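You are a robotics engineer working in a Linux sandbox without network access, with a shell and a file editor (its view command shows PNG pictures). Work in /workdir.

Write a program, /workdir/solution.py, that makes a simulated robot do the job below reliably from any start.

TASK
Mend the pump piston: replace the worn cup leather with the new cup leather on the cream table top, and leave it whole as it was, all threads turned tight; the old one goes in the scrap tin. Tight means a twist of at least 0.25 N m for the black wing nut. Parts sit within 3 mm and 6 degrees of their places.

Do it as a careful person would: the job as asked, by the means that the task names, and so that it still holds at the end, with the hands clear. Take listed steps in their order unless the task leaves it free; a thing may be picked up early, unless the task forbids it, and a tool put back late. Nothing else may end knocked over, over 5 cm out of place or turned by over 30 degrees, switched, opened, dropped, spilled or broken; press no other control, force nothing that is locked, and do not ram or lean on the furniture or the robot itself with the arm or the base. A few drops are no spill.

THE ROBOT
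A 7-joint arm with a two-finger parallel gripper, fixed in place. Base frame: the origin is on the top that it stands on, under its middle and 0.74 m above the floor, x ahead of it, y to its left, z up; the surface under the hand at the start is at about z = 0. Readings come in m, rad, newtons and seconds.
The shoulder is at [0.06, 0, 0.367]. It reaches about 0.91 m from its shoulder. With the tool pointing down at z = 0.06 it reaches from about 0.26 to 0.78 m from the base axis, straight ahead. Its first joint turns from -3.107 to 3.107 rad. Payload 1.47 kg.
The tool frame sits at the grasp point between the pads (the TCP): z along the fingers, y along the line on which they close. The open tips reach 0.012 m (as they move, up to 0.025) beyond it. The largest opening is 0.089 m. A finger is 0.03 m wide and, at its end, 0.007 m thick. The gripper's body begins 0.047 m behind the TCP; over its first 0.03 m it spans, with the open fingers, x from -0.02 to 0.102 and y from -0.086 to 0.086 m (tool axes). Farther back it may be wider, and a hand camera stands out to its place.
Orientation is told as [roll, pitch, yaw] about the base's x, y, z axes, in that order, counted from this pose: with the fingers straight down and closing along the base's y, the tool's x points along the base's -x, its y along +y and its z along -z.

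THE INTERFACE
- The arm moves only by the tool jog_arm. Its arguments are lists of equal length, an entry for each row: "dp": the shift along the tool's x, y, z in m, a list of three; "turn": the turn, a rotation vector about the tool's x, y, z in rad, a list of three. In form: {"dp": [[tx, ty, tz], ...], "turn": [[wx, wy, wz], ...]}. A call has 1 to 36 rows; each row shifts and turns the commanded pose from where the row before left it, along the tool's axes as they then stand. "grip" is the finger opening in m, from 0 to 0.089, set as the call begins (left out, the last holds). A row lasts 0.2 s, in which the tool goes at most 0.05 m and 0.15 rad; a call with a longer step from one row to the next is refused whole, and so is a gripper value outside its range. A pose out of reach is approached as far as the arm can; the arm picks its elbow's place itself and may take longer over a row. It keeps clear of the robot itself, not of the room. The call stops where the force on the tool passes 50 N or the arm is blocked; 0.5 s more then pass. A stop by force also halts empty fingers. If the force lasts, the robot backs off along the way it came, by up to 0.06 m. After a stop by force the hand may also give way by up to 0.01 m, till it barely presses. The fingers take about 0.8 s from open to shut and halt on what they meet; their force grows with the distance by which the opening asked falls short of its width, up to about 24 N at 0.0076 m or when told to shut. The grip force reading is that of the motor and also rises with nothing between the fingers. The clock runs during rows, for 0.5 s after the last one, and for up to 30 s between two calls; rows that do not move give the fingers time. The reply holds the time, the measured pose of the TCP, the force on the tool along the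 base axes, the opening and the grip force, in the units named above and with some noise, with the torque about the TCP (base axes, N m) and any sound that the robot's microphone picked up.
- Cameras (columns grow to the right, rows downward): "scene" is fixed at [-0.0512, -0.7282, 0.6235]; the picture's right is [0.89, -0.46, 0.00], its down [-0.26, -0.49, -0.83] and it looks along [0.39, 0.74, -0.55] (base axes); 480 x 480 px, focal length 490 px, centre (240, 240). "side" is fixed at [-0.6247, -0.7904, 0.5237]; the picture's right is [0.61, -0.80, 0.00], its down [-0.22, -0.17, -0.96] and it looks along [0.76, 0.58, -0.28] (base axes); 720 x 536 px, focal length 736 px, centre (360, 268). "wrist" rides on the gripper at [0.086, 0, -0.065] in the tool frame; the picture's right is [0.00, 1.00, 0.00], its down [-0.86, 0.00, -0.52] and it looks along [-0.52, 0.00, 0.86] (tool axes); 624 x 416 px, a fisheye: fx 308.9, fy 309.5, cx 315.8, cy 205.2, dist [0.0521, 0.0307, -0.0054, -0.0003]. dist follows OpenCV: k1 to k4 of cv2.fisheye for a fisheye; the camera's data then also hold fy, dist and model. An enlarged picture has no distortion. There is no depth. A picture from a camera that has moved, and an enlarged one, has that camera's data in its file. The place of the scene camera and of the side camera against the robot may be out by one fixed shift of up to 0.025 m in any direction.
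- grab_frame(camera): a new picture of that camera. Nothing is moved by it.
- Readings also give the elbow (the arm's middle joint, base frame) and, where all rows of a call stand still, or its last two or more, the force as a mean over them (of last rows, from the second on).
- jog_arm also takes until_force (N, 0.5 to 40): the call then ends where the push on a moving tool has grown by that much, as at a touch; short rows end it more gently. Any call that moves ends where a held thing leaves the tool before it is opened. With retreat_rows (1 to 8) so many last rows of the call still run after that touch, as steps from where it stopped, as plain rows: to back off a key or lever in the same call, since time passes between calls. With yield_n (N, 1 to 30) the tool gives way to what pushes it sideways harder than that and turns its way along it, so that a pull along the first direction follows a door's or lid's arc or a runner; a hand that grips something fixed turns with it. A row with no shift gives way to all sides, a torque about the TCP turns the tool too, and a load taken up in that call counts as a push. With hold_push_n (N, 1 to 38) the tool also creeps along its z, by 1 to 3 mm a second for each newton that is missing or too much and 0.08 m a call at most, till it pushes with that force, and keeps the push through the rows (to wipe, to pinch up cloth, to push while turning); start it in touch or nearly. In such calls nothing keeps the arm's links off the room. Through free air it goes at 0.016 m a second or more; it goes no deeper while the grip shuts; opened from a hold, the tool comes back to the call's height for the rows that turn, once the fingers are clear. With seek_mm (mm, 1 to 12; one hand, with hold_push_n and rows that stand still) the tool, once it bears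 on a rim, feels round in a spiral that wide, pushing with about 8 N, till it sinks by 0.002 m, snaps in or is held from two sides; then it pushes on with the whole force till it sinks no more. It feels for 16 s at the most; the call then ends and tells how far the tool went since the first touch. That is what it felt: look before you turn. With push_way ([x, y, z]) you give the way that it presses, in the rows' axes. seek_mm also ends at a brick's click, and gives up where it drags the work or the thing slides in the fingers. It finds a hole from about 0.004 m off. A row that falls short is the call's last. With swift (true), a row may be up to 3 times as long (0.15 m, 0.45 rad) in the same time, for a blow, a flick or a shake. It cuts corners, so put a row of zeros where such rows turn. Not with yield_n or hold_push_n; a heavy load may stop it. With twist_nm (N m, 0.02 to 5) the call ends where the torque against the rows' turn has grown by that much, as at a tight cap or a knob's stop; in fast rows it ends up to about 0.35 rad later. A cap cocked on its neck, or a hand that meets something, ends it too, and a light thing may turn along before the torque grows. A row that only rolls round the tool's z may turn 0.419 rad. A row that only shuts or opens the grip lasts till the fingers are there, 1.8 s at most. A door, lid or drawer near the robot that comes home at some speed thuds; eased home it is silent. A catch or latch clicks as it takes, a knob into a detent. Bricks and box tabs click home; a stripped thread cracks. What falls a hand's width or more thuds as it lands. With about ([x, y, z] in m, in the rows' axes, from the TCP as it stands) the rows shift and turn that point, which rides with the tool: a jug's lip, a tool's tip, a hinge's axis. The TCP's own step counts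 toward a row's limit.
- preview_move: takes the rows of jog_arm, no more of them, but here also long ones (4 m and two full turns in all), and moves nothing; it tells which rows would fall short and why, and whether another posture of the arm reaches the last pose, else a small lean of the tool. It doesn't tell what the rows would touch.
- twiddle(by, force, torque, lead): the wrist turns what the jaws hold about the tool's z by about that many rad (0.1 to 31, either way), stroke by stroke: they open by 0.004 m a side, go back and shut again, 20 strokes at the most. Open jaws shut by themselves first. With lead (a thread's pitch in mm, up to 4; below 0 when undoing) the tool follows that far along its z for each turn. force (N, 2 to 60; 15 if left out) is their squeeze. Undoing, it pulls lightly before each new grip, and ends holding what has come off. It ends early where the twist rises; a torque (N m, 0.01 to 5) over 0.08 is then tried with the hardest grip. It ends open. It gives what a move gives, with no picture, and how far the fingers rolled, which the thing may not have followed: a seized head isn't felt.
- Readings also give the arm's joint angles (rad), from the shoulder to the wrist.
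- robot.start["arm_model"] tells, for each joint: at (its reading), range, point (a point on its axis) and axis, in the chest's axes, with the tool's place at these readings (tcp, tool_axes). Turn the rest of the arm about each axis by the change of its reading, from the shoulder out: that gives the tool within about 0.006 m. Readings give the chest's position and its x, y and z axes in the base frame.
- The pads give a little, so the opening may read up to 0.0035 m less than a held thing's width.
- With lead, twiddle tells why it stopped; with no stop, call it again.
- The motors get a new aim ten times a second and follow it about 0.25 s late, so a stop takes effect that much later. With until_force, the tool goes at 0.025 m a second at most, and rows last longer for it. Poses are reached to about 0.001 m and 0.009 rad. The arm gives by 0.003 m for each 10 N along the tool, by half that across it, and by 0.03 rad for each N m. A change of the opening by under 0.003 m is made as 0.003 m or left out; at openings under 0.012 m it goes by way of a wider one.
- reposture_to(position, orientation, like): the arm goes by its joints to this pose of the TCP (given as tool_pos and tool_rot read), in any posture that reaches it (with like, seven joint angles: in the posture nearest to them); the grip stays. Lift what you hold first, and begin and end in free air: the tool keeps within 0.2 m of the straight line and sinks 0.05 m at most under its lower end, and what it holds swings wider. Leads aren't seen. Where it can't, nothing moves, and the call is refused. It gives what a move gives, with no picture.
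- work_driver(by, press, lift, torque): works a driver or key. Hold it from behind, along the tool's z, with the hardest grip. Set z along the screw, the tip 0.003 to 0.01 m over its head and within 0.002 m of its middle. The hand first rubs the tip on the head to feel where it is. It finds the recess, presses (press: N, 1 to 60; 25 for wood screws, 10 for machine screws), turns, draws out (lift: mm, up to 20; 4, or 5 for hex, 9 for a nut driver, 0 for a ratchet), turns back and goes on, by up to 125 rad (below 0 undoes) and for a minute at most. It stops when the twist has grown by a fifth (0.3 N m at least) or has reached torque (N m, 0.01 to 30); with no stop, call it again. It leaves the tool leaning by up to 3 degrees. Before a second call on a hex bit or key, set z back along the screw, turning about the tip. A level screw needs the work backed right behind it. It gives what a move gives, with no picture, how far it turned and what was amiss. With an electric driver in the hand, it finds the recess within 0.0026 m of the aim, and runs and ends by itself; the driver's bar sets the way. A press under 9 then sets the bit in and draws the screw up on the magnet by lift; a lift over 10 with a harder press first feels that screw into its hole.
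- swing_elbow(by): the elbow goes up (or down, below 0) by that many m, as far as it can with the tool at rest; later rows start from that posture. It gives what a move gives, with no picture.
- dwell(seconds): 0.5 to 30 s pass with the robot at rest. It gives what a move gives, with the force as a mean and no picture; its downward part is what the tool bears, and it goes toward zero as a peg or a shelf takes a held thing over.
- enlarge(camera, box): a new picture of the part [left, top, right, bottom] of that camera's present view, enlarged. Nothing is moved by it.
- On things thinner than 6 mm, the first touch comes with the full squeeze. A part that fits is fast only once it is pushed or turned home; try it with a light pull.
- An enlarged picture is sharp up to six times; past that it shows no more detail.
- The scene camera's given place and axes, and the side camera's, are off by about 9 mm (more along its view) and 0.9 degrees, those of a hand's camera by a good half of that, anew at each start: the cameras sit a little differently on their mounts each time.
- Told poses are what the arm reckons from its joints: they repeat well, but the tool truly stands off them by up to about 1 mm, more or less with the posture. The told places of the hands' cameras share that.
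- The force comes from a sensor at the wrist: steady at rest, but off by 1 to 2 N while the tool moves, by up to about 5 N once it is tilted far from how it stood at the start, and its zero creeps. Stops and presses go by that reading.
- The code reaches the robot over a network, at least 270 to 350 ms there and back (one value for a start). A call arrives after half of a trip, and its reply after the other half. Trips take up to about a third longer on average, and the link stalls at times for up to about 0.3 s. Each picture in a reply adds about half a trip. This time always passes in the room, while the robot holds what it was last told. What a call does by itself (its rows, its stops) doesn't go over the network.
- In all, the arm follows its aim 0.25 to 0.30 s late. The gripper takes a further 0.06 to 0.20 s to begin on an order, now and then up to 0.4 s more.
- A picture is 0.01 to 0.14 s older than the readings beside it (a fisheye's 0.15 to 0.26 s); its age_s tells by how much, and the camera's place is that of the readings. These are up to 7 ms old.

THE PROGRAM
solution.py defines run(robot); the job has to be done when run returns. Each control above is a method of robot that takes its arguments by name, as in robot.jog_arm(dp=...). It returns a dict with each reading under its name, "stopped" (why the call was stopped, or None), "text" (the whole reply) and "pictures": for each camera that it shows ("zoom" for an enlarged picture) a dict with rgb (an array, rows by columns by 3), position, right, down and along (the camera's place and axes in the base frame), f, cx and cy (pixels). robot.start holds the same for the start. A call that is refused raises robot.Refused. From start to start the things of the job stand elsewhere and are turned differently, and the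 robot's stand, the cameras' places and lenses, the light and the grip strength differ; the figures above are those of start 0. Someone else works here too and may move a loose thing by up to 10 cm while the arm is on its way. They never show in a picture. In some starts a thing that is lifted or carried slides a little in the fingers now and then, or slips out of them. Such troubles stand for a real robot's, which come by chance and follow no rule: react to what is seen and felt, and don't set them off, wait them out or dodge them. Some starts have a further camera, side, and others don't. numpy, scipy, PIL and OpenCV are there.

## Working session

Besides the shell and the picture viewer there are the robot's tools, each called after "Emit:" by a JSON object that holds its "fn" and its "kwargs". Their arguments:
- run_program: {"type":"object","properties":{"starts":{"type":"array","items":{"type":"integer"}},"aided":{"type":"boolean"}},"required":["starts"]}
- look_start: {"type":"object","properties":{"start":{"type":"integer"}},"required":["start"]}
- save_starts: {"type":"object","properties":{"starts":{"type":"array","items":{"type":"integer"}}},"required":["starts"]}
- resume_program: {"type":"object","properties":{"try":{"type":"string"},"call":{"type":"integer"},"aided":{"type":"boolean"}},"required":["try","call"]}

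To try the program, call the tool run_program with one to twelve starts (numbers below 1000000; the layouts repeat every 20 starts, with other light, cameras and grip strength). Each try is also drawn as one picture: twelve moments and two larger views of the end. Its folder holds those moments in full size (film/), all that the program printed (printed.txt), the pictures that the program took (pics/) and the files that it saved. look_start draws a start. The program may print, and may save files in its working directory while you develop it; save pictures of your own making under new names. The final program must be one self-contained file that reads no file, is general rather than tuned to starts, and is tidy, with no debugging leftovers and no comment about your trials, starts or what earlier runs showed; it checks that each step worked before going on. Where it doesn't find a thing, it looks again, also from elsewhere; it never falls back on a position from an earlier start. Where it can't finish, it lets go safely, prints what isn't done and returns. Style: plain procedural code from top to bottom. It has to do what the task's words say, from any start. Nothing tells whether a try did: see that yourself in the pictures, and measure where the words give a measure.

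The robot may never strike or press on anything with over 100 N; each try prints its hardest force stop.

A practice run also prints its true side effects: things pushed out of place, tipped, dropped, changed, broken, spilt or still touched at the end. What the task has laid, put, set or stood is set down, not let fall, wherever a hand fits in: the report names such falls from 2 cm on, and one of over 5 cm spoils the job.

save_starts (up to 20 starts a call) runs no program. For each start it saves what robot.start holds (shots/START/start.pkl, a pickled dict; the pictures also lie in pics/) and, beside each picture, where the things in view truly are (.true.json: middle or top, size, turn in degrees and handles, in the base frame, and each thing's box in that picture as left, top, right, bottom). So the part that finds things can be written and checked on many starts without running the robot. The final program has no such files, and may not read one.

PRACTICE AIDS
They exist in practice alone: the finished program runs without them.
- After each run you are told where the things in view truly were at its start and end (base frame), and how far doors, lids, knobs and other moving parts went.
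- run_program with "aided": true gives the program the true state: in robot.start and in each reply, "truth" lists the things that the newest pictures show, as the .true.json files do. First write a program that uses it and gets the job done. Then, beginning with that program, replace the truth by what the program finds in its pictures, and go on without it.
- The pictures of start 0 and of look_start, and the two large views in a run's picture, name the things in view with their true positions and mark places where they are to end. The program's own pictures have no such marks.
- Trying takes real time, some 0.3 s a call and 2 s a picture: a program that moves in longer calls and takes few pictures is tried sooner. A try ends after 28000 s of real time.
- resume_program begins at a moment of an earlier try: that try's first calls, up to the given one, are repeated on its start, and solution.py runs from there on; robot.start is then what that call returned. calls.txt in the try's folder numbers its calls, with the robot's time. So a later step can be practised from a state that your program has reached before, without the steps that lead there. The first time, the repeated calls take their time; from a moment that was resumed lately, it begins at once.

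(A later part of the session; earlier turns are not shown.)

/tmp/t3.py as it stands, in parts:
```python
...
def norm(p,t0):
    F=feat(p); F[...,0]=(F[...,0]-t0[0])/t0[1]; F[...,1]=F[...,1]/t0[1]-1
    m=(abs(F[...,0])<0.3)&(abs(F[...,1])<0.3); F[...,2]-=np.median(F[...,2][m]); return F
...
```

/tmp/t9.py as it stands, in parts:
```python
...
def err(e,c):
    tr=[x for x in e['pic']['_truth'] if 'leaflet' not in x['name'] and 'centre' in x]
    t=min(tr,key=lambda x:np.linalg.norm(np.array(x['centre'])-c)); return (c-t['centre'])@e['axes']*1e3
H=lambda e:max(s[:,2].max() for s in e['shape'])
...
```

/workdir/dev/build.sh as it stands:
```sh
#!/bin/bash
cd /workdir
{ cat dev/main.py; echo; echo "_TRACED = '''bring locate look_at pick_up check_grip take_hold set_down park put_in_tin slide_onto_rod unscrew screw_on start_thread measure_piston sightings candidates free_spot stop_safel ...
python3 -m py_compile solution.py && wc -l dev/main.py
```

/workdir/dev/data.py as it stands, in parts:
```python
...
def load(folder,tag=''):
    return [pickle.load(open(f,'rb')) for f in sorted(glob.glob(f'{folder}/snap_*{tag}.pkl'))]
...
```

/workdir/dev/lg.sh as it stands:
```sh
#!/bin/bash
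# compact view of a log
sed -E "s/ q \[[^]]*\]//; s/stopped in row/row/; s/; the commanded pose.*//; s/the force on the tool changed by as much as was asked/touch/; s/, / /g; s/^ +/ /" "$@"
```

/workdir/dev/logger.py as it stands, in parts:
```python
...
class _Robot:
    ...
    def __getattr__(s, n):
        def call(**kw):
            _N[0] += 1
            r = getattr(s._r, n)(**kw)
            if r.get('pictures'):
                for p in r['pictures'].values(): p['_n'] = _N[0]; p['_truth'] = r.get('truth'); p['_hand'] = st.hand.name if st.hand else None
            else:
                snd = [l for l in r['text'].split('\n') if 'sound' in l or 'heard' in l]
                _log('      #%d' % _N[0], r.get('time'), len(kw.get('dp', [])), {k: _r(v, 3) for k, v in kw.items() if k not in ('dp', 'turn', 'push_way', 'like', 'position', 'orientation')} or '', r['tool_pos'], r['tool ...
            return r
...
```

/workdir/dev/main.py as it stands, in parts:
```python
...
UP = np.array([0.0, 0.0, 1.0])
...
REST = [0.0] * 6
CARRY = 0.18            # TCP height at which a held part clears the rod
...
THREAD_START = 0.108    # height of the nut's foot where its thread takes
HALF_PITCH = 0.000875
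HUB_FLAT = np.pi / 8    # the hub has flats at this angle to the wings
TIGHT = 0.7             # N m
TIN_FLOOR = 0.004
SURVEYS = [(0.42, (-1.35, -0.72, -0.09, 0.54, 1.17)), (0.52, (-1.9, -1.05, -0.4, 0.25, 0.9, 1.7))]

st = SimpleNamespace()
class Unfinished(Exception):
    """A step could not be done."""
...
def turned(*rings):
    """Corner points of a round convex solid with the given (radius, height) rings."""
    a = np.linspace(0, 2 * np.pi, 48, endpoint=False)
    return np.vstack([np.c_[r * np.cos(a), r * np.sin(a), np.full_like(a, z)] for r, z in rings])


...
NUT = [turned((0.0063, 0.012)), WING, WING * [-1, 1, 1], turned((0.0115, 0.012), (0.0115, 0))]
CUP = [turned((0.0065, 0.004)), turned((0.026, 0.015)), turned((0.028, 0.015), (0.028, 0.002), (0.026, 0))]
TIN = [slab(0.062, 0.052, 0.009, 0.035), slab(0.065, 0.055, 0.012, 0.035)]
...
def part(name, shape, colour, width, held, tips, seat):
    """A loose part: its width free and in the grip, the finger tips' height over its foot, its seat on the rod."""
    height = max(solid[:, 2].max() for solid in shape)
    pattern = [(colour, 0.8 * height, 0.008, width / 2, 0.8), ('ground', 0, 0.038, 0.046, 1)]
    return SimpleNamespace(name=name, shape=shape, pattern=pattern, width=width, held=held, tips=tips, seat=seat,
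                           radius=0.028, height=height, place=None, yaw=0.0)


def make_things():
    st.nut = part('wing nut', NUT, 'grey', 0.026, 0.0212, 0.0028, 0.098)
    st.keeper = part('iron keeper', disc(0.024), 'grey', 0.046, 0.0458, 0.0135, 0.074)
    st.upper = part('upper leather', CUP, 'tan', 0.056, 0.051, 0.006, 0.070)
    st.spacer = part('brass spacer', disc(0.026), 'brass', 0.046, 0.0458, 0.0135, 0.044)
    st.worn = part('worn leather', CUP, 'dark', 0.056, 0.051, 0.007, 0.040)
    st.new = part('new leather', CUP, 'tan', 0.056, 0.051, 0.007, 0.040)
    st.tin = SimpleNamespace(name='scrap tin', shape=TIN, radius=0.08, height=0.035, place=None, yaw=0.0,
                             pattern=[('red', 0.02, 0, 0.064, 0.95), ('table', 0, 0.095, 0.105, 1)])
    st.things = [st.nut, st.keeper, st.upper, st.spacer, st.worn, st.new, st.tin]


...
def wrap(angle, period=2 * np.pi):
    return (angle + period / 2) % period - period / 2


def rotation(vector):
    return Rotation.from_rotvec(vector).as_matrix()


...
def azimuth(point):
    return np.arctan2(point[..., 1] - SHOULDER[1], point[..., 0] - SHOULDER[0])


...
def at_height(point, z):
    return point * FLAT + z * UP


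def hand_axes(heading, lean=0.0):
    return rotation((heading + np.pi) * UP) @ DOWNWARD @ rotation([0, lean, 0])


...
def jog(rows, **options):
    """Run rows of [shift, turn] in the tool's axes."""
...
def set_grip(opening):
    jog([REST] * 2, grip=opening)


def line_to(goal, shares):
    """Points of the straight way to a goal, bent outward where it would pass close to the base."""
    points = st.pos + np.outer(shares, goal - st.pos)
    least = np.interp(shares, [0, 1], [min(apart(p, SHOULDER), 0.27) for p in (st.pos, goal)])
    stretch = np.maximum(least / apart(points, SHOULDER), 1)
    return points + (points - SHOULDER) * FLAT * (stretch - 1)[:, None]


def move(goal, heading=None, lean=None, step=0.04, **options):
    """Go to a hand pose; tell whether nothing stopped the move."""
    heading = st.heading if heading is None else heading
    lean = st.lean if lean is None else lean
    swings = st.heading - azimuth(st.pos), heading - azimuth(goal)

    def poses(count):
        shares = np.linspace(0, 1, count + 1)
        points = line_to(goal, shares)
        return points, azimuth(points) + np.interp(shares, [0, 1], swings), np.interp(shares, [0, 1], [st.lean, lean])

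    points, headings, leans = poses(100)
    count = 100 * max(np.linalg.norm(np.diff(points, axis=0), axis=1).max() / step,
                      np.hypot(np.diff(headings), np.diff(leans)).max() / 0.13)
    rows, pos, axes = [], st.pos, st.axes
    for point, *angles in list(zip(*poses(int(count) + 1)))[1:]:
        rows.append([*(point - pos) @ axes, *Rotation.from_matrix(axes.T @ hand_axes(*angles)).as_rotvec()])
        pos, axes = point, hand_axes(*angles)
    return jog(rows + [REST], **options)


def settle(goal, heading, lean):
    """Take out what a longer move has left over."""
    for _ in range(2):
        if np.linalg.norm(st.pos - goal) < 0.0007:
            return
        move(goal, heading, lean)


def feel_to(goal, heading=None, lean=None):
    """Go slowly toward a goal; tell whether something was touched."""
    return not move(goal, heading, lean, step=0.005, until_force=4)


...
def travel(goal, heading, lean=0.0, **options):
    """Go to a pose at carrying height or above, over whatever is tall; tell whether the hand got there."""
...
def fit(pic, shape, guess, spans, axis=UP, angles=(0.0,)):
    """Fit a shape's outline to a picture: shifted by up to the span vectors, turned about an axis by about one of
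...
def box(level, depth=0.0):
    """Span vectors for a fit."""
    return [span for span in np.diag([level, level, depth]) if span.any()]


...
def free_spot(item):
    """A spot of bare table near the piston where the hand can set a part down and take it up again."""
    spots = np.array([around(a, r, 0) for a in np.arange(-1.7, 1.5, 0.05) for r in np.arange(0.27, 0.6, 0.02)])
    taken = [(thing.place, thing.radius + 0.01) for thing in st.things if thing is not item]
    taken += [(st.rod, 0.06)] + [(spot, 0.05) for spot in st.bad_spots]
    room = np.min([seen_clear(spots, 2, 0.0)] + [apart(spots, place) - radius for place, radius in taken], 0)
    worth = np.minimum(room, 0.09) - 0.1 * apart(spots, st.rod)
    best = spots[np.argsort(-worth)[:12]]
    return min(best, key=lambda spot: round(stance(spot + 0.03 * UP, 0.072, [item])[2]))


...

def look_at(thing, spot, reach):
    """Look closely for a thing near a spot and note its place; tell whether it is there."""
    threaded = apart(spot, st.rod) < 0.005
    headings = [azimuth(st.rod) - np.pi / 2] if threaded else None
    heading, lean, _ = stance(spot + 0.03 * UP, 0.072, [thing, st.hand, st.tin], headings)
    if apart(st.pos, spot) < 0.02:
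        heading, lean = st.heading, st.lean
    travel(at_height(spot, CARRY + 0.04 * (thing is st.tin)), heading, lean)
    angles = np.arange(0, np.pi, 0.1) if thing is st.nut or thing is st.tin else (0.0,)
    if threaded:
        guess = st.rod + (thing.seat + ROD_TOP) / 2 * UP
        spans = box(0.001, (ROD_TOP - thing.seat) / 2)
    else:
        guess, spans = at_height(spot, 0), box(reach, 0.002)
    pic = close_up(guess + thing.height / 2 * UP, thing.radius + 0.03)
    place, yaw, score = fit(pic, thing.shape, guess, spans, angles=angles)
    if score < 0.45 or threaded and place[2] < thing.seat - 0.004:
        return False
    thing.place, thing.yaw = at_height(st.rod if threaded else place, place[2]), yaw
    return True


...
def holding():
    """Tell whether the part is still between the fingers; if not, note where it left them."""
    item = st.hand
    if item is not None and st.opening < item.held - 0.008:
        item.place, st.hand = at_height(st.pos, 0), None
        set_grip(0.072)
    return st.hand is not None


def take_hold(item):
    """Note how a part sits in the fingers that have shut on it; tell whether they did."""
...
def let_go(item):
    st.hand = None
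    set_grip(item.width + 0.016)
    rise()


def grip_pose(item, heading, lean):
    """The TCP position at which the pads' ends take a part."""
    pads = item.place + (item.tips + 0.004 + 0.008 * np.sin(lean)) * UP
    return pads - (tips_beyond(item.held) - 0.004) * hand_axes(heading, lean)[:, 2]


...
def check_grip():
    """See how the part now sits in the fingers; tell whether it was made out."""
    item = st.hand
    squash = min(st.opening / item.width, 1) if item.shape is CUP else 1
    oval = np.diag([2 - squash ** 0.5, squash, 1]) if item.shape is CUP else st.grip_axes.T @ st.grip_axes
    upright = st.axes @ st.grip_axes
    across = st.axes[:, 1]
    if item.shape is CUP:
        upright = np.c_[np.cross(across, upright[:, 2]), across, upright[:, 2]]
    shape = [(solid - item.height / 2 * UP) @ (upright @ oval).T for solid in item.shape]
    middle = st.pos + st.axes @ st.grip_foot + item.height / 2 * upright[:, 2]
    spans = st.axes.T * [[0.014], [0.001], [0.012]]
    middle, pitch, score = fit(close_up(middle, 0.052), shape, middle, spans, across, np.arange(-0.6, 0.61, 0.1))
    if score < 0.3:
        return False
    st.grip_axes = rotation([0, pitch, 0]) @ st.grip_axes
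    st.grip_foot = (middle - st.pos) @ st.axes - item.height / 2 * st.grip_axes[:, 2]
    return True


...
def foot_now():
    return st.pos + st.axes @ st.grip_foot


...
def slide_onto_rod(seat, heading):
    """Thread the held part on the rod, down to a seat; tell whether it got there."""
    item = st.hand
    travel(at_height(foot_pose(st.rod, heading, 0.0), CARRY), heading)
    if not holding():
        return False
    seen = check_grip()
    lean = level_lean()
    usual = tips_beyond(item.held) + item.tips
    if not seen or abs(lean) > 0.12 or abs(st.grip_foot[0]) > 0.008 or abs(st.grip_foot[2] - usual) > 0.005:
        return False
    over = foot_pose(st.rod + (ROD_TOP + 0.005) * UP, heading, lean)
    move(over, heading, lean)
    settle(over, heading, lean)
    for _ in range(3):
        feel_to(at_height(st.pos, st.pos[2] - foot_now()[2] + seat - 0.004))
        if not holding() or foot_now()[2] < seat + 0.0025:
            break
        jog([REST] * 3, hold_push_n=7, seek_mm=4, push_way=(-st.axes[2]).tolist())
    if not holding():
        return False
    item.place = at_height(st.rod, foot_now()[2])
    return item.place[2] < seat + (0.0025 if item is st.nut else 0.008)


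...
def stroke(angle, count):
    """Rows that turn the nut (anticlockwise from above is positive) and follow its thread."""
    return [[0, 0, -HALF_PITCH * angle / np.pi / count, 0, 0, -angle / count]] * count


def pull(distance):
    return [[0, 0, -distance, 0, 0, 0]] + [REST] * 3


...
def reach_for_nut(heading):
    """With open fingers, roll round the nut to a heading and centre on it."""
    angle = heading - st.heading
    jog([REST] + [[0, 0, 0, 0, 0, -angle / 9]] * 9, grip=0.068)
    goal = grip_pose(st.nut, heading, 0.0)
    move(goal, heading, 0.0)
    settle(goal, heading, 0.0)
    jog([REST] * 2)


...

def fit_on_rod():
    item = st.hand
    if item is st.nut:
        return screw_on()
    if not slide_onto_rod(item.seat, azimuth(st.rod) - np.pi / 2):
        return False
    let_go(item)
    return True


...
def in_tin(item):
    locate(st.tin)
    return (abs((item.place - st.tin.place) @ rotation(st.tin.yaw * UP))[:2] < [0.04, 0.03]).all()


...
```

View /tmp/a.png

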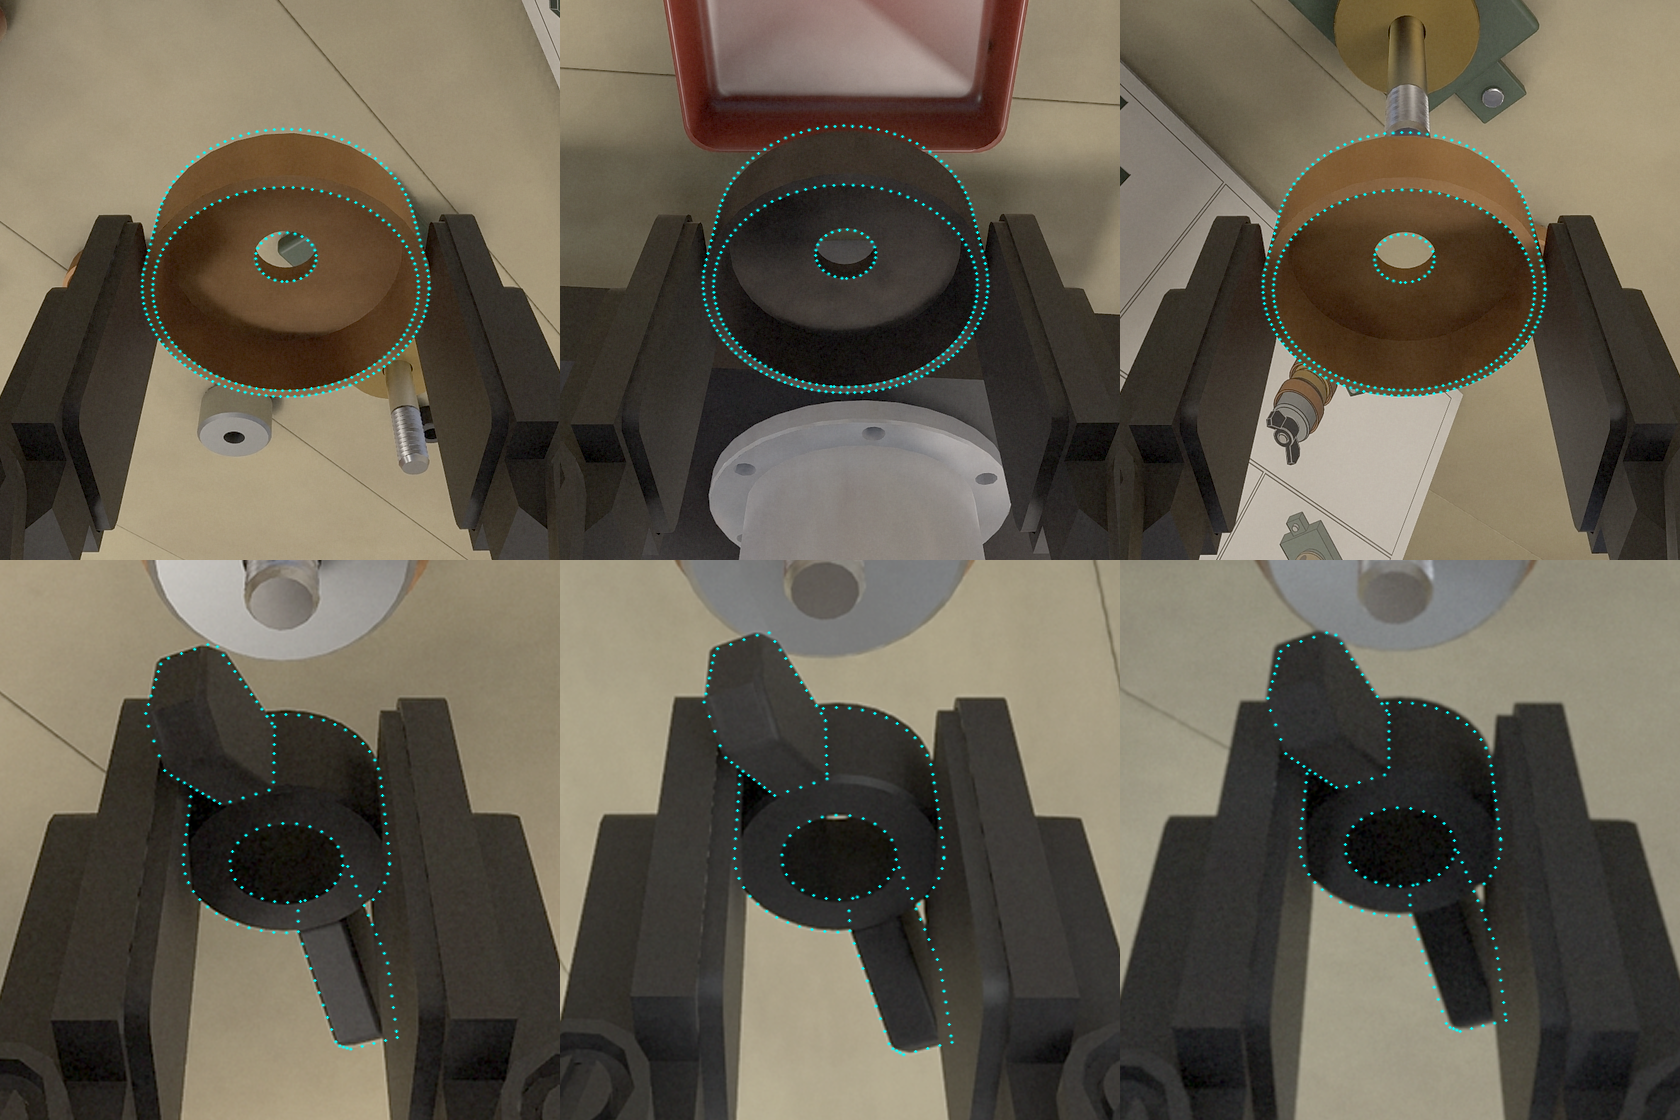

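```bash
cd /workdir; cat > /tmp/t10.py <<'E'
src=open('/tmp/t9.py').read(); exec(src[:src.index('R=[]')])
for name in ('plain','squash hub','squash all','no hub side','hubtop'):
  R=[]
  for e in E:
    if len(e['angles'])==13 and 'nut' in e['pic']['_hand']:
        m.st.mount=e['mount']; w=e['shape'][1].mean(0); yaw=np.arctan2(w[1],w[0]); a=e['axes'][:,1]
        N=list(m.NUT)
        if name=='hubtop': N=N[:3]+[m.turned((.0115,.012))]+N[3:]
        shape=[(s-0.0095*UP)@m.rotation(yaw*UP).T for s in N]
        Q=np.eye(3)-np.outer(a,a)*(1-e['opening']/0.023)
        if name=='squash hub': shape[3]=shape[3]@Q
        if name=='squash all': shape=[s@Q for s in shape]
        if name=='no hub side': shape[3]=shape[3]-np.outer(shape[3]@a-np.clip(shape[3]@a,-e['opening']/2,e['opening']/2),a)
        o=m.fit(e['pic'],shape,e['guess'],e['spans'],e['axis'],e['angles']); R.append(np.r_[err(e,o[0]),o[1:]])
  print(name,np.mean(R,0),np.std(R,0))
for inner,rim in ((.026,.015),(.0257,.015),(.0255,.015)):
  C=[m.turned((0.0065, 0.004)), m.turned((inner, rim)), m.turned((0.028, rim), (0.028, 0.002), (0.026, 0))]
  R=[]
  for e in E:
    if len(e['shape'])==3 and len(e['angles'])==1 and H(e)<0.02:
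        m.st.mount=e['mount']; o=m.fit(e['pic'],C,e['guess'],e['spans']); R.append(np.r_[err(e,o[0]+.0075*UP),o[2]])
  print('cups',inner,np.median(R,0),np.std(R,0),np.array(R)[:,3].min())
  R=[]
  for e in E:
        if len(e['angles'])==13 and 'leather' in e['pic']['_hand']:
            m.st.mount=e['mount']; sq=e['opening']/0.056; a=e['axes'][:,1]; U=np.c_[np.cross(a,UP),a,UP]
            shape=[(s-.0075*UP)@(U@np.diag([1,sq,1])).T for s in C]
            o=m.fit(e['pic'],shape,e['guess'],e['spans'],e['axis'],e['angles']); R.append(np.r_[err(e,o[0]),o[1],o[2]])
  print('   hand',np.median(R,0),np.std(R,0),np.array(R)[:,3])
E
python3 /tmp/t10.py
```

```text
plain [-2.08  0.22  1.44 -0.02  0.64] [0.64 0.56 0.53 0.01 0.03]
squash hub [-0.39  0.1  -0.11 -0.    0.63] [0.9  0.61 0.81 0.02 0.03]
squash all [ 1.8   0.13 -2.13  0.02  0.66] [0.38 0.5  0.42 0.01 0.02]
no hub side [-1.52  0.21  0.89 -0.02  0.67] [0.53 0.55 0.43 0.01 0.03]
hubtop [-2.15  0.22  1.54 -0.02  0.61] [0.54 0.56 0.5  0.01 0.03]
cups 0.026 [-0.41 -0.41  1.56  0.85] [0.65 0.52 0.26 0.07] 0.6551287174224854
   hand [0.03 0.13 0.34 0.01 0.79] [0.29 0.48 0.34 0.1  0.03] [ 0.01  0.02  0.01  0.01 -0.   -0.03  0.01 -0.    0.01  0.02 -0.29 -0.29  0.02  0.02]
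cups 0.0257 [-0.07 -0.44  0.78  0.86] [0.61 0.55 0.32 0.07] 0.6650298833847046
   hand [ 0.13  0.13  0.26 -0.    0.77] [0.31 0.48 0.35 0.11 0.04] [-0.    0.01 -0.   -0.01 -0.01 -0.03  0.   -0.01 -0.    0.01 -0.32 -0.3   0.01  0.01]
cups 0.0255 [ 0.25 -0.43  0.12  0.85] [0.65 0.53 0.3  0.07] 0.6645130515098572
   hand [ 0.19  0.09  0.16 -0.01  0.74] [0.35 0.47 0.4  0.11 0.04] [-0.01  0.02 -0.01 -0.01 -0.01 -0.04 -0.01 -0.02 -0.01  0.   -0.32 -0.3   0.   -0.  ]
```

```bash
cd /workdir; for s in 74 77; do echo == $s; awk '/>screw_on/{f=1} f' runs/012_start$s/log.txt | dev/lg.sh | cut -c1-200 | head -32; done
```

```text
== 74
 >screw_on []
 >slide_onto_rod [0.108 1.4425]
 #271 550.0 22  [0.6299 -0.0778 0.1796] [-0.002 0.002 -1.703] F [0.1 0.2 -1.6] M 0.01 w 0.0212 
 >check_grip []
 FIT #272 [0.629 -0.0815 0.1572] ang -0.012 score 0.56 0.1s ('black wing nut' [0.63 -0.078 0.16] 105.0 1)
 <check_grip True foot [-0.004 -0.0004 0.0324] lean 0.019
 #273 551.9 2  [0.6294 -0.0747 0.1492] [0.002 0.017 -1.698] F [0.4 -0.1 -1.7] M 0.01 w 0.0212 
 #274 553.1 2  [0.6304 -0.0741 0.1502] [0.002 0.017 -1.697] F [0.2 0.3 -1.5] M 0.0 w 0.0212 
 #275 554.4 2  [0.6309 -0.0753 0.1488] [-0.002 0.024 -1.696] F [0.3 0.3 -1.5] M 0.0 w 0.0212 
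 #276 556.0 4 {'until_force': 4} [0.6312 -0.0751 0.1424] [-0.002 0.024 -1.696] F [-0.2 0.1 -0.3] M 0.0 w 0.0212 STOP row 4: touch
 <slide_onto_rod True 
 >start_thread [-1.6991]
 #277 561.9 25 {'hold_push_n': 5 'about': [-0.003 -0.002 -0.0]} [0.6286 -0.0818 0.1426] [-0.007 0.028 1.438] F [0.9 -0.6 3.9] M 0.01 w 0.0212 
 #278 563.5 4  [0.6267 -0.0805 0.1428] [-0.004 0.019 1.436] F [0.36 0.31 -1.6] M 0.0 w 0.0212 
 #279 564.6 1  [0.6274 -0.0808 0.1426] [-0.004 0.019 1.436] F [-1.9 0.6 3.8] M 0.01 w 0.0212 
 <start_thread False 
 #280 568.5 10 {'grip': 0.068} [0.6273 -0.0813 0.139] [0.001 -0.024 -1.698] F [0.6 0.5 -0.9] M 0.01 w 0.068 
 #281 569.8 2  [0.6286 -0.0771 0.1357] [0.002 0.0 -1.714] F [0.2 0.4 -1.0] M 0.0 w 0.068 
 #282 571.2 2  [0.6299 -0.0774 0.1359] [0.002 0.0 -1.705] F [0.4 0.5 -0.9] M 0.0 w 0.068 
 #283 572.4 2  [0.6289 -0.078 0.1359] [0.002 0.0 -1.705] F [0.5 0.3 -1.1] M 0.0 w 0.068 
 #284 573.8 2  [0.6289 -0.078 0.1359] [0.002 0.0 -1.705] F [0.3 0.29 -1.06] M 0.0 w 0.068 
 #285 575.6 2 {'grip': 0.0} [0.6292 -0.0788 0.1362] [-0.005 0.003 -1.703] F [0.3 0.34 -0.69] M 0.01 w 0.0216 
 >start_thread [-1.7068]
 #286 581.5 25 {'hold_push_n': 5 'about': [0.001 -0.0 0.0]} [0.6294 -0.078 0.136] [-0.008 0.0 1.431] F [-1.4 -0.3 4.3] M 0.02 w 0.0216 
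 #287 583.1 4  [0.6292 -0.077 0.1374] [-0.008 0.002 1.431] F [0.31 0.21 -1.47] M 0.0 w 0.0216 
 #288 584.2 1  [0.6292 -0.0767 0.1363] [-0.007 0.002 1.431] F [-1.9 0.6 2.8] M 0.0 w 0.0216 
 <start_thread False 
 #289 588.1 10 {'grip': 0.068} [0.6295 -0.0769 0.1341] [0.009 -0.002 -1.707] F [0.0 0.1 -0.9] M 0.01 w 0.068 
 #290 589.5 2  [0.6287 -0.078 0.1359] [0.0 -0.007 -1.712] F [0.2 0.3 -0.6] M 0.0 w 0.068 
 #291 590.8 2  [0.6286 -0.0779 0.1359] [0.0 -0.007 -1.712] F [0.35 0.28 -0.94] M 0.0 w 0.068 
 #292 593.1 2 {'grip': 0.0} [0.6287 -0.078 0.136] [0.0 -0.005 -1.712] F [0.34 0.34 -0.91] M 0.01 w 0.0144 
 >start_thread [-1.7068]
== 77
 >screw_on []
 >slide_onto_rod [0.108 1.2786]
 #259 560.4 23  [0.3908 -0.0999 0.1809] [-0.002 0.004 -1.866] F [0.3 -0.5 -0.1] M 0.0 w 0.0211 
 >check_grip []
 FIT #260 [0.3898 -0.1034 0.1597] ang -0.009 score 0.54 0.1s ('black wing nut' [0.39 -0.1 0.162] 95.0 0)
 <check_grip True foot [-0.0038 0.0001 0.0312] lean 0.011
 #261 562.2 2  [0.3916 -0.0969 0.1484] [0.003 0.009 -1.867] F [0.5 -0.3 -0.1] M 0.0 w 0.0211 
 #262 563.5 2  [0.3907 -0.0959 0.1482] [0.004 0.009 -1.859] F [0.4 -0.1 -0.2] M 0.01 w 0.0211 
 #263 565.1 4 {'until_force': 4} [0.3913 -0.0962 0.1414] [-0.002 0.016 -1.859] F [0.5 -0.2 0.0] M 0.01 w 0.0211 STOP row 4: touch
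 <slide_onto_rod True 
 >start_thread [-1.863]
 #264 571.0 25 {'hold_push_n': 5 'about': [-0.004 -0.0 -0.0]} [0.3894 -0.1032 0.1412] [-0.001 0.019 1.271] F [0.5 -2.0 3.5] M 0.01 w 0.0211 
 #265 572.6 4  [0.3889 -0.1029 0.1445] [-0.002 0.019 1.278] F [0.52 -0.34 -0.05] M 0.01 w 0.0211 
 #266 573.6 1  [0.3892 -0.1028 0.1411] [-0.002 0.019 1.278] F [0.5 -0.3 0.2] M 0.01 w 0.0211 
 <start_thread False 
 #267 577.2 10 {'grip': 0.068} [0.3894 -0.1035 0.1406] [0.006 -0.018 -1.861] F [0.4 -0.2 0.7] M 0.0 w 0.068  heard: thud
 #268 578.5 2  [0.3903 -0.0992 0.1356] [-0.002 0.0 -1.866] F [0.1 -0.4 0.6] M 0.01 w 0.068 
 #269 579.8 2  [0.39 -0.0994 0.1356] [-0.002 0.0 -1.866] F [0.05 -0.31 0.57] M 0.0 w 0.068 
 #270 581.6 2 {'grip': 0.0} [0.3903 -0.0995 0.1356] [-0.002 0.0 -1.866] F [0.65 -0.42 0.73] M 0.08 w 0.0108 
 >start_thread [-1.8642]
 #271 583.2 25 {'hold_push_n': 5 'about': [-0.0 -0.0 0.0]} [0.3895 -0.0993 0.1373] [-0.007 0.0 -2.11] F [-0.4 0.0 1.6] M 0.0 w 0.0 STOP row 4: the force on the tool passed its limit at 50 N (the readi
 #272 584.9 4  [0.39 -0.0994 0.1422] [-0.005 0.0 -2.11] F [0.22 -0.34 0.3] M 0.0 w 0.0 
 #273 585.9 1  [0.3898 -0.0994 0.1379] [-0.005 0.0 -2.11] F [0.2 -0.3 0.6] M 0.01 w 0.0 
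 <start_thread False 
 <screw_on False 
 #274 587.8 2 {'grip': 0.042} [0.3898 -0.0994 0.1381] [-0.005 0.0 -2.11] F [0.38 -0.4 0.6] M 0.01 w 0.042 
 #275 589.3 3  [0.39 -0.099 0.1795] [0.002 -0.002 -2.11] F [0.6 -0.6 0.4] M 0.0 w 0.042 
 >locate ['wing nut']
 >look_at ['wing nut' [0.3902 -0.0998 0.108] 0.014]
 #276 590.5 2  [0.3906 -0.0999 0.1803] [0.002 -0.002 -2.11] F [0.4 -0.3 0.7] M 0.0 w 0.042 
 FIT #277 [0.3895 -0.1011 0.0997] ang 0.216 score 0.12 0.1s ('iron keeper' [0.39 -0.101 0.086] -92.0 0)
 <look_at False 
```

```bash
cd /workdir; awk '/#278 /{f=1} f' runs/012_start77/log.txt | cut -c1-260 | head -12; echo; awk '/>unscrew/{f=1} /<unscrew/{exit} f' runs/012_start74/log.txt | dev/lg.sh | grep "'grip': 0.0}" | cut -c1-150; echo;  awk '/>unscrew/{f=1} /<unscrew/{exit} f' runs/012_start74/log.txt | dev/lg.sh | tail -14| cut -c1-150
```

```text
      #278 594.4 12  [0.3899, -0.1006, 0.3196] [-0.005, 0.3, 2.843] F [0.2, -0.3, 0.4] M 0.01 w 0.042 q [-0.9, -0.8, 0.5, 2.7, 0.5, 0.9, -0.4] 
    >sightings ['wing nut', ['pic'], [0.3902, -0.0998, 0.108], 0.25]
      >candidates [['pic'], [['grey', 0.016, 0.008, 0.013, 0.8], ['ground', 0, 0.038, 0.046, 1]], [0.3902, -0.0998, 0.108], 0.25]
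      <candidates [[0.2602, 0.1462, 0.0], [0.3122, 0.0062, 0.0], [0.2602, -0.1658, 0.0], [0.2842, 0.0302, 0.0], [0.2242, -0.1658, 0.0]] 
    <sightings [[0.3122, 0.0062, 0.0], [0.2602, -0.1658, 0.0], [0.2842, 0.0302, 0.0], [0.2242, -0.1658, 0.0]] 
    >look_at ['wing nut', [0.3122, 0.0062, 0.0], 0.014]
      #280 596.1 6  [0.3769, -0.0824, 0.2949] [0.003, 0.244, 2.89] F [0.4, -0.5, 0.7] M 0.01 w 0.042 q [-0.9, -0.8, 0.6, 2.8, 0.6, 0.9, -0.5] 
      FIT #281 [0.2976, 0.0054, -0.0011] ang 2.830 score 0.11 0.2s ('valve cage', [0.39, -0.1, 0.028], -90.0, 0)
    <look_at False 
    >look_at ['wing nut', [0.2602, -0.1658, 0.0], 0.014]
      #282 598.8 6  [0.2595, -0.1653, 0.1797] [-0.002, 0.0, 2.452] F [0.4, 0.0, 0.2] M 0.0 w 0.042 q [-1.2, -0.5, 0.6, 2.9, 0.5, 0.7, -0.3] 
      FIT #283 [0.2503, -0.1574, 0.0023] ang 1.567 score 0.12 0.2s ('black wing nut', [0.351, -0.173, 0.011], 24.0, 90)

 #32 68.8 15 {'grip': 0.0} [0.6292 -0.0779 0.1253] [0.002 -0.002 -1.705] F [3.63 0.64 -5.14] M -0.03 w 0.0212 
 #39 83.7 15 {'grip': 0.0} [0.6292 -0.0774 0.1269] [0.003 0.003 -1.7] F [5.72 2.43 -6.71] M -0.04 w 0.0212 
 #44 95.8 15 {'grip': 0.0} [0.6291 -0.0783 0.1278] [-0.002 0.0 -1.707] F [-0.48 -2.41 -6.17] M 0.02 w 0.0212 
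 #51 111.0 15 {'grip': 0.0} [0.6294 -0.0774 0.1279] [0.003 -0.002 -1.7] F [1.54 2.5 -3.53] M -0.03 w 0.0212 
 #56 123.1 15 {'grip': 0.0} [0.6294 -0.0782 0.1291] [0.0 0.004 -1.698] F [3.57 0.66 -6.36] M -0.04 w 0.0212 
 #61 135.2 15 {'grip': 0.0} [0.6293 -0.0778 0.1301] [0.001 -0.004 -1.703] F [1.78 0.74 -5.44] M 0.03 w 0.0212 
 #66 147.4 15 {'grip': 0.0} [0.6292 -0.0777 0.1315] [0.005 0.0 -1.702] F [2.96 0.96 -6.0] M -0.04 w 0.0212 
 #71 159.5 15 {'grip': 0.0} [0.6293 -0.0775 0.1319] [0.002 0.004 -1.696] F [1.48 3.26 -4.15] M -0.03 w 0.0212 
 #78 174.6 15 {'grip': 0.0} [0.6292 -0.0777 0.1323] [0.0 0.004 -1.703] F [3.89 1.38 -5.33] M -0.03 w 0.0212 
 #83 186.8 15 {'grip': 0.0} [0.6293 -0.0778 0.1337] [0.0 0.002 -1.696] F [2.87 1.21 -6.12] M -0.04 w 0.0212 
 #89 200.4 15 {'grip': 0.0} [0.6292 -0.0778 0.1343] [0.0 -0.002 -1.703] F [2.26 1.15 -6.7] M -0.03 w 0.0212 
 #94 212.9 15 {'grip': 0.0} [0.6292 -0.0772 0.1354] [0.002 -0.005 -1.701] F [2.96 0.03 -6.29] M -0.04 w 0.0212 
 #99 225.0 15 {'grip': 0.0} [0.6295 -0.0778 0.1399] [0.0 0.0 -1.7] F [-0.73 -0.35 -1.31] M 0.0 w 0.0212 

 #88 195.8 2  [0.6296 -0.0778 0.1337] [0.001 0.0 1.438] F [-0.21 -0.03 -0.32] M 0.0 w 0.068 
 #89 200.4 15 {'grip': 0.0} [0.6292 -0.0778 0.1343] [0.0 -0.002 -1.703] F [2.26 1.15 -6.7] M -0.03 w 0.0212 
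 #90 202.7 2 {'grip': 0.068} [0.6293 -0.078 0.1345] [0.002 -0.004 -1.701] F [-0.3 0.2 -0.4] M 0.0 w 0.0676 
 #91 205.7 10 {'grip': 0.068} [0.6298 -0.0783 0.1348] [0.003 0.0 1.426] F [-0.1 -0.3 -0.6] M -0.02 w 0.0676 
 #92 207.0 2  [0.6287 -0.0782 0.1348] [0.003 0.004 1.436] F [-0.4 0.3 -0.3] M 0.01 w 0.0676 
 #93 208.3 2  [0.6287 -0.0782 0.1347] [0.003 0.004 1.436] F [-0.32 0.25 -0.38] M 0.01 w 0.0676 
 #94 212.9 15 {'grip': 0.0} [0.6292 -0.0772 0.1354] [0.002 -0.005 -1.701] F [2.96 0.03 -6.29] M -0.04 w 0.0212 
 #95 215.2 2 {'grip': 0.068} [0.6292 -0.077 0.1354] [0.002 -0.005 -1.698] F [-0.3 0.1 -0.6] M 0.0 w 0.0676 
 #96 218.1 10 {'grip': 0.068} [0.6287 -0.0782 0.1348] [0.002 0.005 1.424] F [-0.6 -0.1 -0.5] M 0.0 w 0.0676 
 #97 219.3 2  [0.6294 -0.0775 0.136] [-0.004 -0.005 1.436] F [-0.3 -0.1 -0.4] M 0.01 w 0.0676 
 #98 220.6 2  [0.6294 -0.0775 0.136] [-0.004 -0.005 1.436] F [-0.44 -0.01 -0.42] M 0.01 w 0.0676 
 #99 225.0 15 {'grip': 0.0} [0.6295 -0.0778 0.1399] [0.0 0.0 -1.7] F [-0.73 -0.35 -1.31] M 0.0 w 0.0212 
 >take_hold ['wing nut']
 <take_hold True foot [-0.0001 -0.0002 0.0284] lean 0.000
```

```bash
cd /workdir; ls runs/012_start77 | grep -v '^p_' ; sed -n 278,283p runs/012_start77/calls.txt | cut -c1-400; python3 - <<'E'
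import pickle
s=pickle.load(open('/workdir/shots/0/start.pkl','rb'))
for j in s['arm_model']['joints']: print(j)
E
```

```text
calls.txt
film
film.png
fits.pkl
log.txt
pics
printed.txt
solution.py
278 594.4 s jog_arm
279 594.7 s grab_frame
280 596.1 s jog_arm
281 596.4 s enlarge
282 598.8 s jog_arm
283 599.1 s enlargeTraceback (most recent call last):
  File "<stdin>", line 3, in <module>
KeyError: 'joints'
```

```bash
cd /workdir; python3 - <<'E'
import pickle
s=pickle.load(open('/workdir/shots/0/start.pkl','rb'))
print(s['arm_model'])
E
grep -h "^ *#" runs/012_start*/log.txt | sed -E 's/.* q \[([^]]*)\].*/\1/' | python3 -c "
import sys,numpy as np
q=np.array([[float(x) for x in l.split(',')] for l in sys.stdin]); print(q.min(0),q.max(0))"
```

```text
{'at': [-1.8483, -0.91333, 1.18403, 2.19719, 0.83252, 1.45491, 2.14885], 'range': [[-3.05433, 3.05433], [-2.02458, 2.05949], [-3.05433, 3.05433], [-0.05236, 3.15905], [-3.05433, 3.05433], [-1.65806, 3.10669], [-3.05433, 3.05433]], 'point': [[0.06, 0.0, 0.0], [0.06, 0.0, 0.0], [0.1235, 0.223, 0.1791], [0.167, 0.1981, 0.1948], [0.4043, -0.0605, 0.2068], [0.4043, -0.0605, 0.2068], [0.446, -0.1239, 0.1098]], 'axis': [[0.0, 0.0, 1.0], [0.9618, -0.2739, 0.0], [0.2168, 0.7612, 0.6111], [0.5178, 0.441, -0.7331], [0.5433, -0.8314, -0.1164], [0.8373, 0.5468, 0.0023], [0.0015, 0.002, -1.0]], 'slides': [False, False, False, False, False, False, False], 'tcp': [0.4462, -0.1236, -0.04], 'tool_axes': [[-1.0, -0.0005, -0.0015], [-0.0005, 1.0, 0.002], [0.0015, 0.002, -1.0]]}
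[-2.5 -1.4 -2.1  0.4 -1.9 -0.1 -2.1] [1.4 1.4 2.3 3.1 1.  1.6 2.5]
```

```bash
cd /workdir; cp dev/main.py dev/main_v1.py; python3 - <<'E'
s=open('dev/main.py').read()
def rep(a,b,n=1):
    global s
    assert s.count(a)>=1,a
    if n==1: assert s.count(a)==1,a
    s=s.replace(a,b)
rep("turned((0.026, 0.015)), turned((0.028, 0.015), (0.028, 0.002), (0.026, 0))]","turned((0.0255, 0.015)), turned((0.028, 0.015), (0.028, 0.002), (0.026, 0))]")
rep("'grey', 0.026, 0.0212,","'grey', 0.022, 0.0212,")
rep("pattern = [(colour, 0.8 * height, 0.008, width / 2, 0.8)","pattern = [(colour, 0.8 * height, 0.008, max(width / 2, 0.013), 0.8)")
rep("TIN_FLOOR = 0.004\n","TIN_FLOOR = 0.004\nWIDE = 0.072            # finger opening that clears every part\n")
s=s.replace("0.072, [","WIDE, [").replace("set_grip(0.072)","set_grip(WIDE)").replace("grip=0.068","grip=WIDE")
# move with retries
a=s.index("def move(goal"); b=s.index("def settle(")
s=s[:a]+'''def rows_to(goal, heading, lean, step):
    swings = st.heading - azimuth(st.pos), heading - azimuth(goal)

    def poses(count):
        shares = np.linspace(0, 1, count + 1)
        points = line_to(goal, shares)
        return points, azimuth(points) + np.interp(shares, [0, 1], swings), np.interp(shares, [0, 1], [st.lean, lean])

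    points, headings, leans = poses(100)
    count = 100 * max(np.linalg.norm(np.diff(points, axis=0), axis=1).max() / step,
                      np.hypot(np.diff(headings), np.diff(leans)).max() / 0.13)
    rows, pos, axes = [], st.pos, st.axes
    for point, *angles in list(zip(*poses(int(count) + 1)))[1:]:
        rows.append([*(point - pos) @ axes, *Rotation.from_matrix(axes.T @ hand_axes(*angles)).as_rotvec()])
        pos, axes = point, hand_axes(*angles)
    return rows + [REST]


def move(goal, heading=None, lean=None, step=0.04, **options):
    """Go to a hand pose, in shorter steps if the arm falls behind; tell whether nothing stopped the move."""
    heading = st.heading if heading is None else heading
    lean = st.lean if lean is None else lean
    for share in (1, 0.5, 0.25):
        if not jog(rows_to(goal, heading, lean, share * step), **options):
            return False
        if np.linalg.norm(st.pos - goal) < 0.012:
            break
    return True


'''+s[b:]
# check_grip
a=s.index("    squash = min(st.opening"); b=s.index("    middle = st.pos + st.axes @ st.grip_foot")
s=s[:a]+'''    upright, across = st.axes @ st.grip_axes, st.axes[:, 1]
    pinch = np.eye(3) - np.outer(across, across) * max(1 - st.opening / item.width, 0)
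    shape = [(solid - item.height / 2 * UP) @ upright.T @ pinch for solid in item.shape]
'''+s[b:]
# look_at
rep("guess, spans = at_height(spot, 0), box(reach, 0.002)","guess, spans = at_height(spot, floor_under(thing, spot)), box(reach)")
rep('''def look_at(thing''','''def over_tin(spot):
    return (abs((spot - st.tin.place) @ rotation(st.tin.yaw * UP))[:2] < [0.05, 0.04]).all()


def floor_under(thing, spot):
    return TIN_FLOOR if thing is not st.tin and over_tin(spot) else 0.0


def look_at(thing''')
rep("    return (abs((item.place - st.tin.place) @ rotation(st.tin.yaw * UP))[:2] < [0.04, 0.03]).all()","    return over_tin(item.place)")
# slide_onto_rod
rep("    return item.place[2] < seat + (0.0025 if item is st.nut else 0.008)","    return item.place[2] < seat + (0.0027 if item is st.nut else 0.008)")
rep("foot_now()[2] < seat + 0.0025:\n            break","foot_now()[2] < seat + (0.0015 if item is st.nut else 0.0025):\n            break")
# nut
a=s.index("def pull(distance)"); b=s.index("def fit_on_rod")
s=s[:a]+'''def note_idle():
    """Take the present force and torque as those of no load."""
    st.idle_force, st.idle_twist = st.reply.get('mean force', st.reply['force'])[2], st.reply['ft_torque'][2]


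def nut_lifts():
    """Pull lightly on the held nut; tell whether it comes up, or else ease off again."""
    low = st.pos[2]
    for _ in range(5):
        jog([[0, 0, -0.003, 0, 0, 0]] + [REST] * 3)
        if st.reply.get('mean force', st.reply['force'])[2] < st.idle_force - 3:
            jog([[0, 0, 0.002, 0, 0, 0]])
            return False
        if st.pos[2] > low + 0.004:
            break
    return True


def reach_for_nut(heading):
    """Open the fingers, roll round the nut to a heading and centre on it."""
    angle = heading - st.heading
    goal = grip_pose(st.nut, heading, 0.0)
    jog([REST] + [[0, 0, 0, 0, 0, -angle / 9]] * 9, grip=WIDE)
    move(goal, heading, 0.0)
    settle(goal, heading, 0.0)
    note_idle()


def unscrew():
    """Turn the nut off the rod in half turns; tell whether it ended up in the fingers."""
    nut, side = st.nut, azimuth(st.rod)
    end = side + np.pi / 2
    heading = side - 0.6 + wrap(nut.yaw + HUB_FLAT - side + 0.6, np.pi)
    travel(at_height(st.rod, CARRY), heading, grip=WIDE)
    if feel_to(grip_pose(nut, heading, 0.0), heading, 0.0):
        return False
    for _ in range(24):
        reach_for_nut(heading)
        ran = jog([REST] + stroke(end - heading, 10), grip=0.0)
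        nut.place, nut.yaw = nut.place + HALF_PITCH * (end - heading) / np.pi * UP, end - HUB_FLAT
        if not ran or not take_hold(nut):
            return False
        if nut_lifts():
            return True
        st.hand, heading = None, end - np.pi
    raise Unfinished('the wing nut did not come off')


def start_thread(first, last):
    """Press the held nut on the rod and turn it from one heading to another; tell whether its thread has taken."""
    for _ in range(3):
        if not slide_onto_rod(THREAD_START, first):
            return False
        down, angle = -st.axes[2], st.heading - last
        jog([[0, 0, 0, *(down * angle / 26)]] * 26, hold_push_n=5, push_way=down.tolist(),
            about=((at_height(st.rod, st.pos[2]) - st.pos) @ st.axes).tolist())
        if not nut_lifts():
            return True
    return False


def screw_on():
    """Put the held nut on the rod and turn it down tight; tell whether it is."""
    nut, side = st.nut, azimuth(st.rod)
    first, last = side + np.pi / 2, side - np.pi / 2
    wings = st.axes @ st.grip_axes[:, 0]
    offset = wrap(np.arctan2(wings[1], wings[0]) - st.heading, np.pi) - HUB_FLAT
    if not start_thread(first - offset, last - offset):
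        return False
    st.hand, nut.place = None, at_height(st.rod, THREAD_START)
    set_grip(WIDE)
    move(grip_pose(nut, st.heading, 0.0), lean=0.0)
    for _ in range(20):
        nut.place = nut.place - HALF_PITCH * UP
        reach_for_nut(first)
        ran = jog([REST] + stroke(-np.pi, 9 if nut.place[2] > nut.seat + 0.003 else 18), grip=0.0, twist_nm=0.3)
        if abs(st.opening - nut.held) > 0.004:
            return False
        if not ran:
            return tighten()
    raise Unfinished('the wing nut did not run down its thread')


def tighten():
    """Turn on in small steps until the twist stays over the mark."""
    firm = 0
    for _ in range(30):
        jog([[0, 0, 0, 0, 0, 0.015 if firm else 0.04]])
        firm = firm + 1 if st.reply['ft_torque'][2] - st.idle_twist > TIGHT else 0
        if firm == 2:
            let_go(st.nut)
            return True
    return False


'''+s[b:]
rep("    settle(over, heading, lean)\n","    settle(over, heading, lean)\n    note_idle()\n")
open('dev/main.py','w').write(s)

l=open('dev/logger.py').read()
l=l.replace("""snd = [l for l in r['text'].split('\\n') if 'sound' in l or 'heard' in l]""","""snd = [l[:200] for l in r['text'].split('\\n') if 'sound' in l or 'heard' in l or ('short' in l and not r['stopped'])]""")
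open('dev/logger.py','w').write(l)
E
sed -i 's/start_thread measure_piston/start_thread tighten nut_lifts measure_piston/' dev/build.sh; dev/build.sh; grep -n "0.072\|0.068" dev/main.py
```

```text
941 dev/main.py
27:WIDE = 0.072            # finger opening that clears every part
63:          turned((0.0215, 0.098)), turned((0.0235, 0.096)), turned((0.028, 0.085), (0.028, 0.0725)),
```

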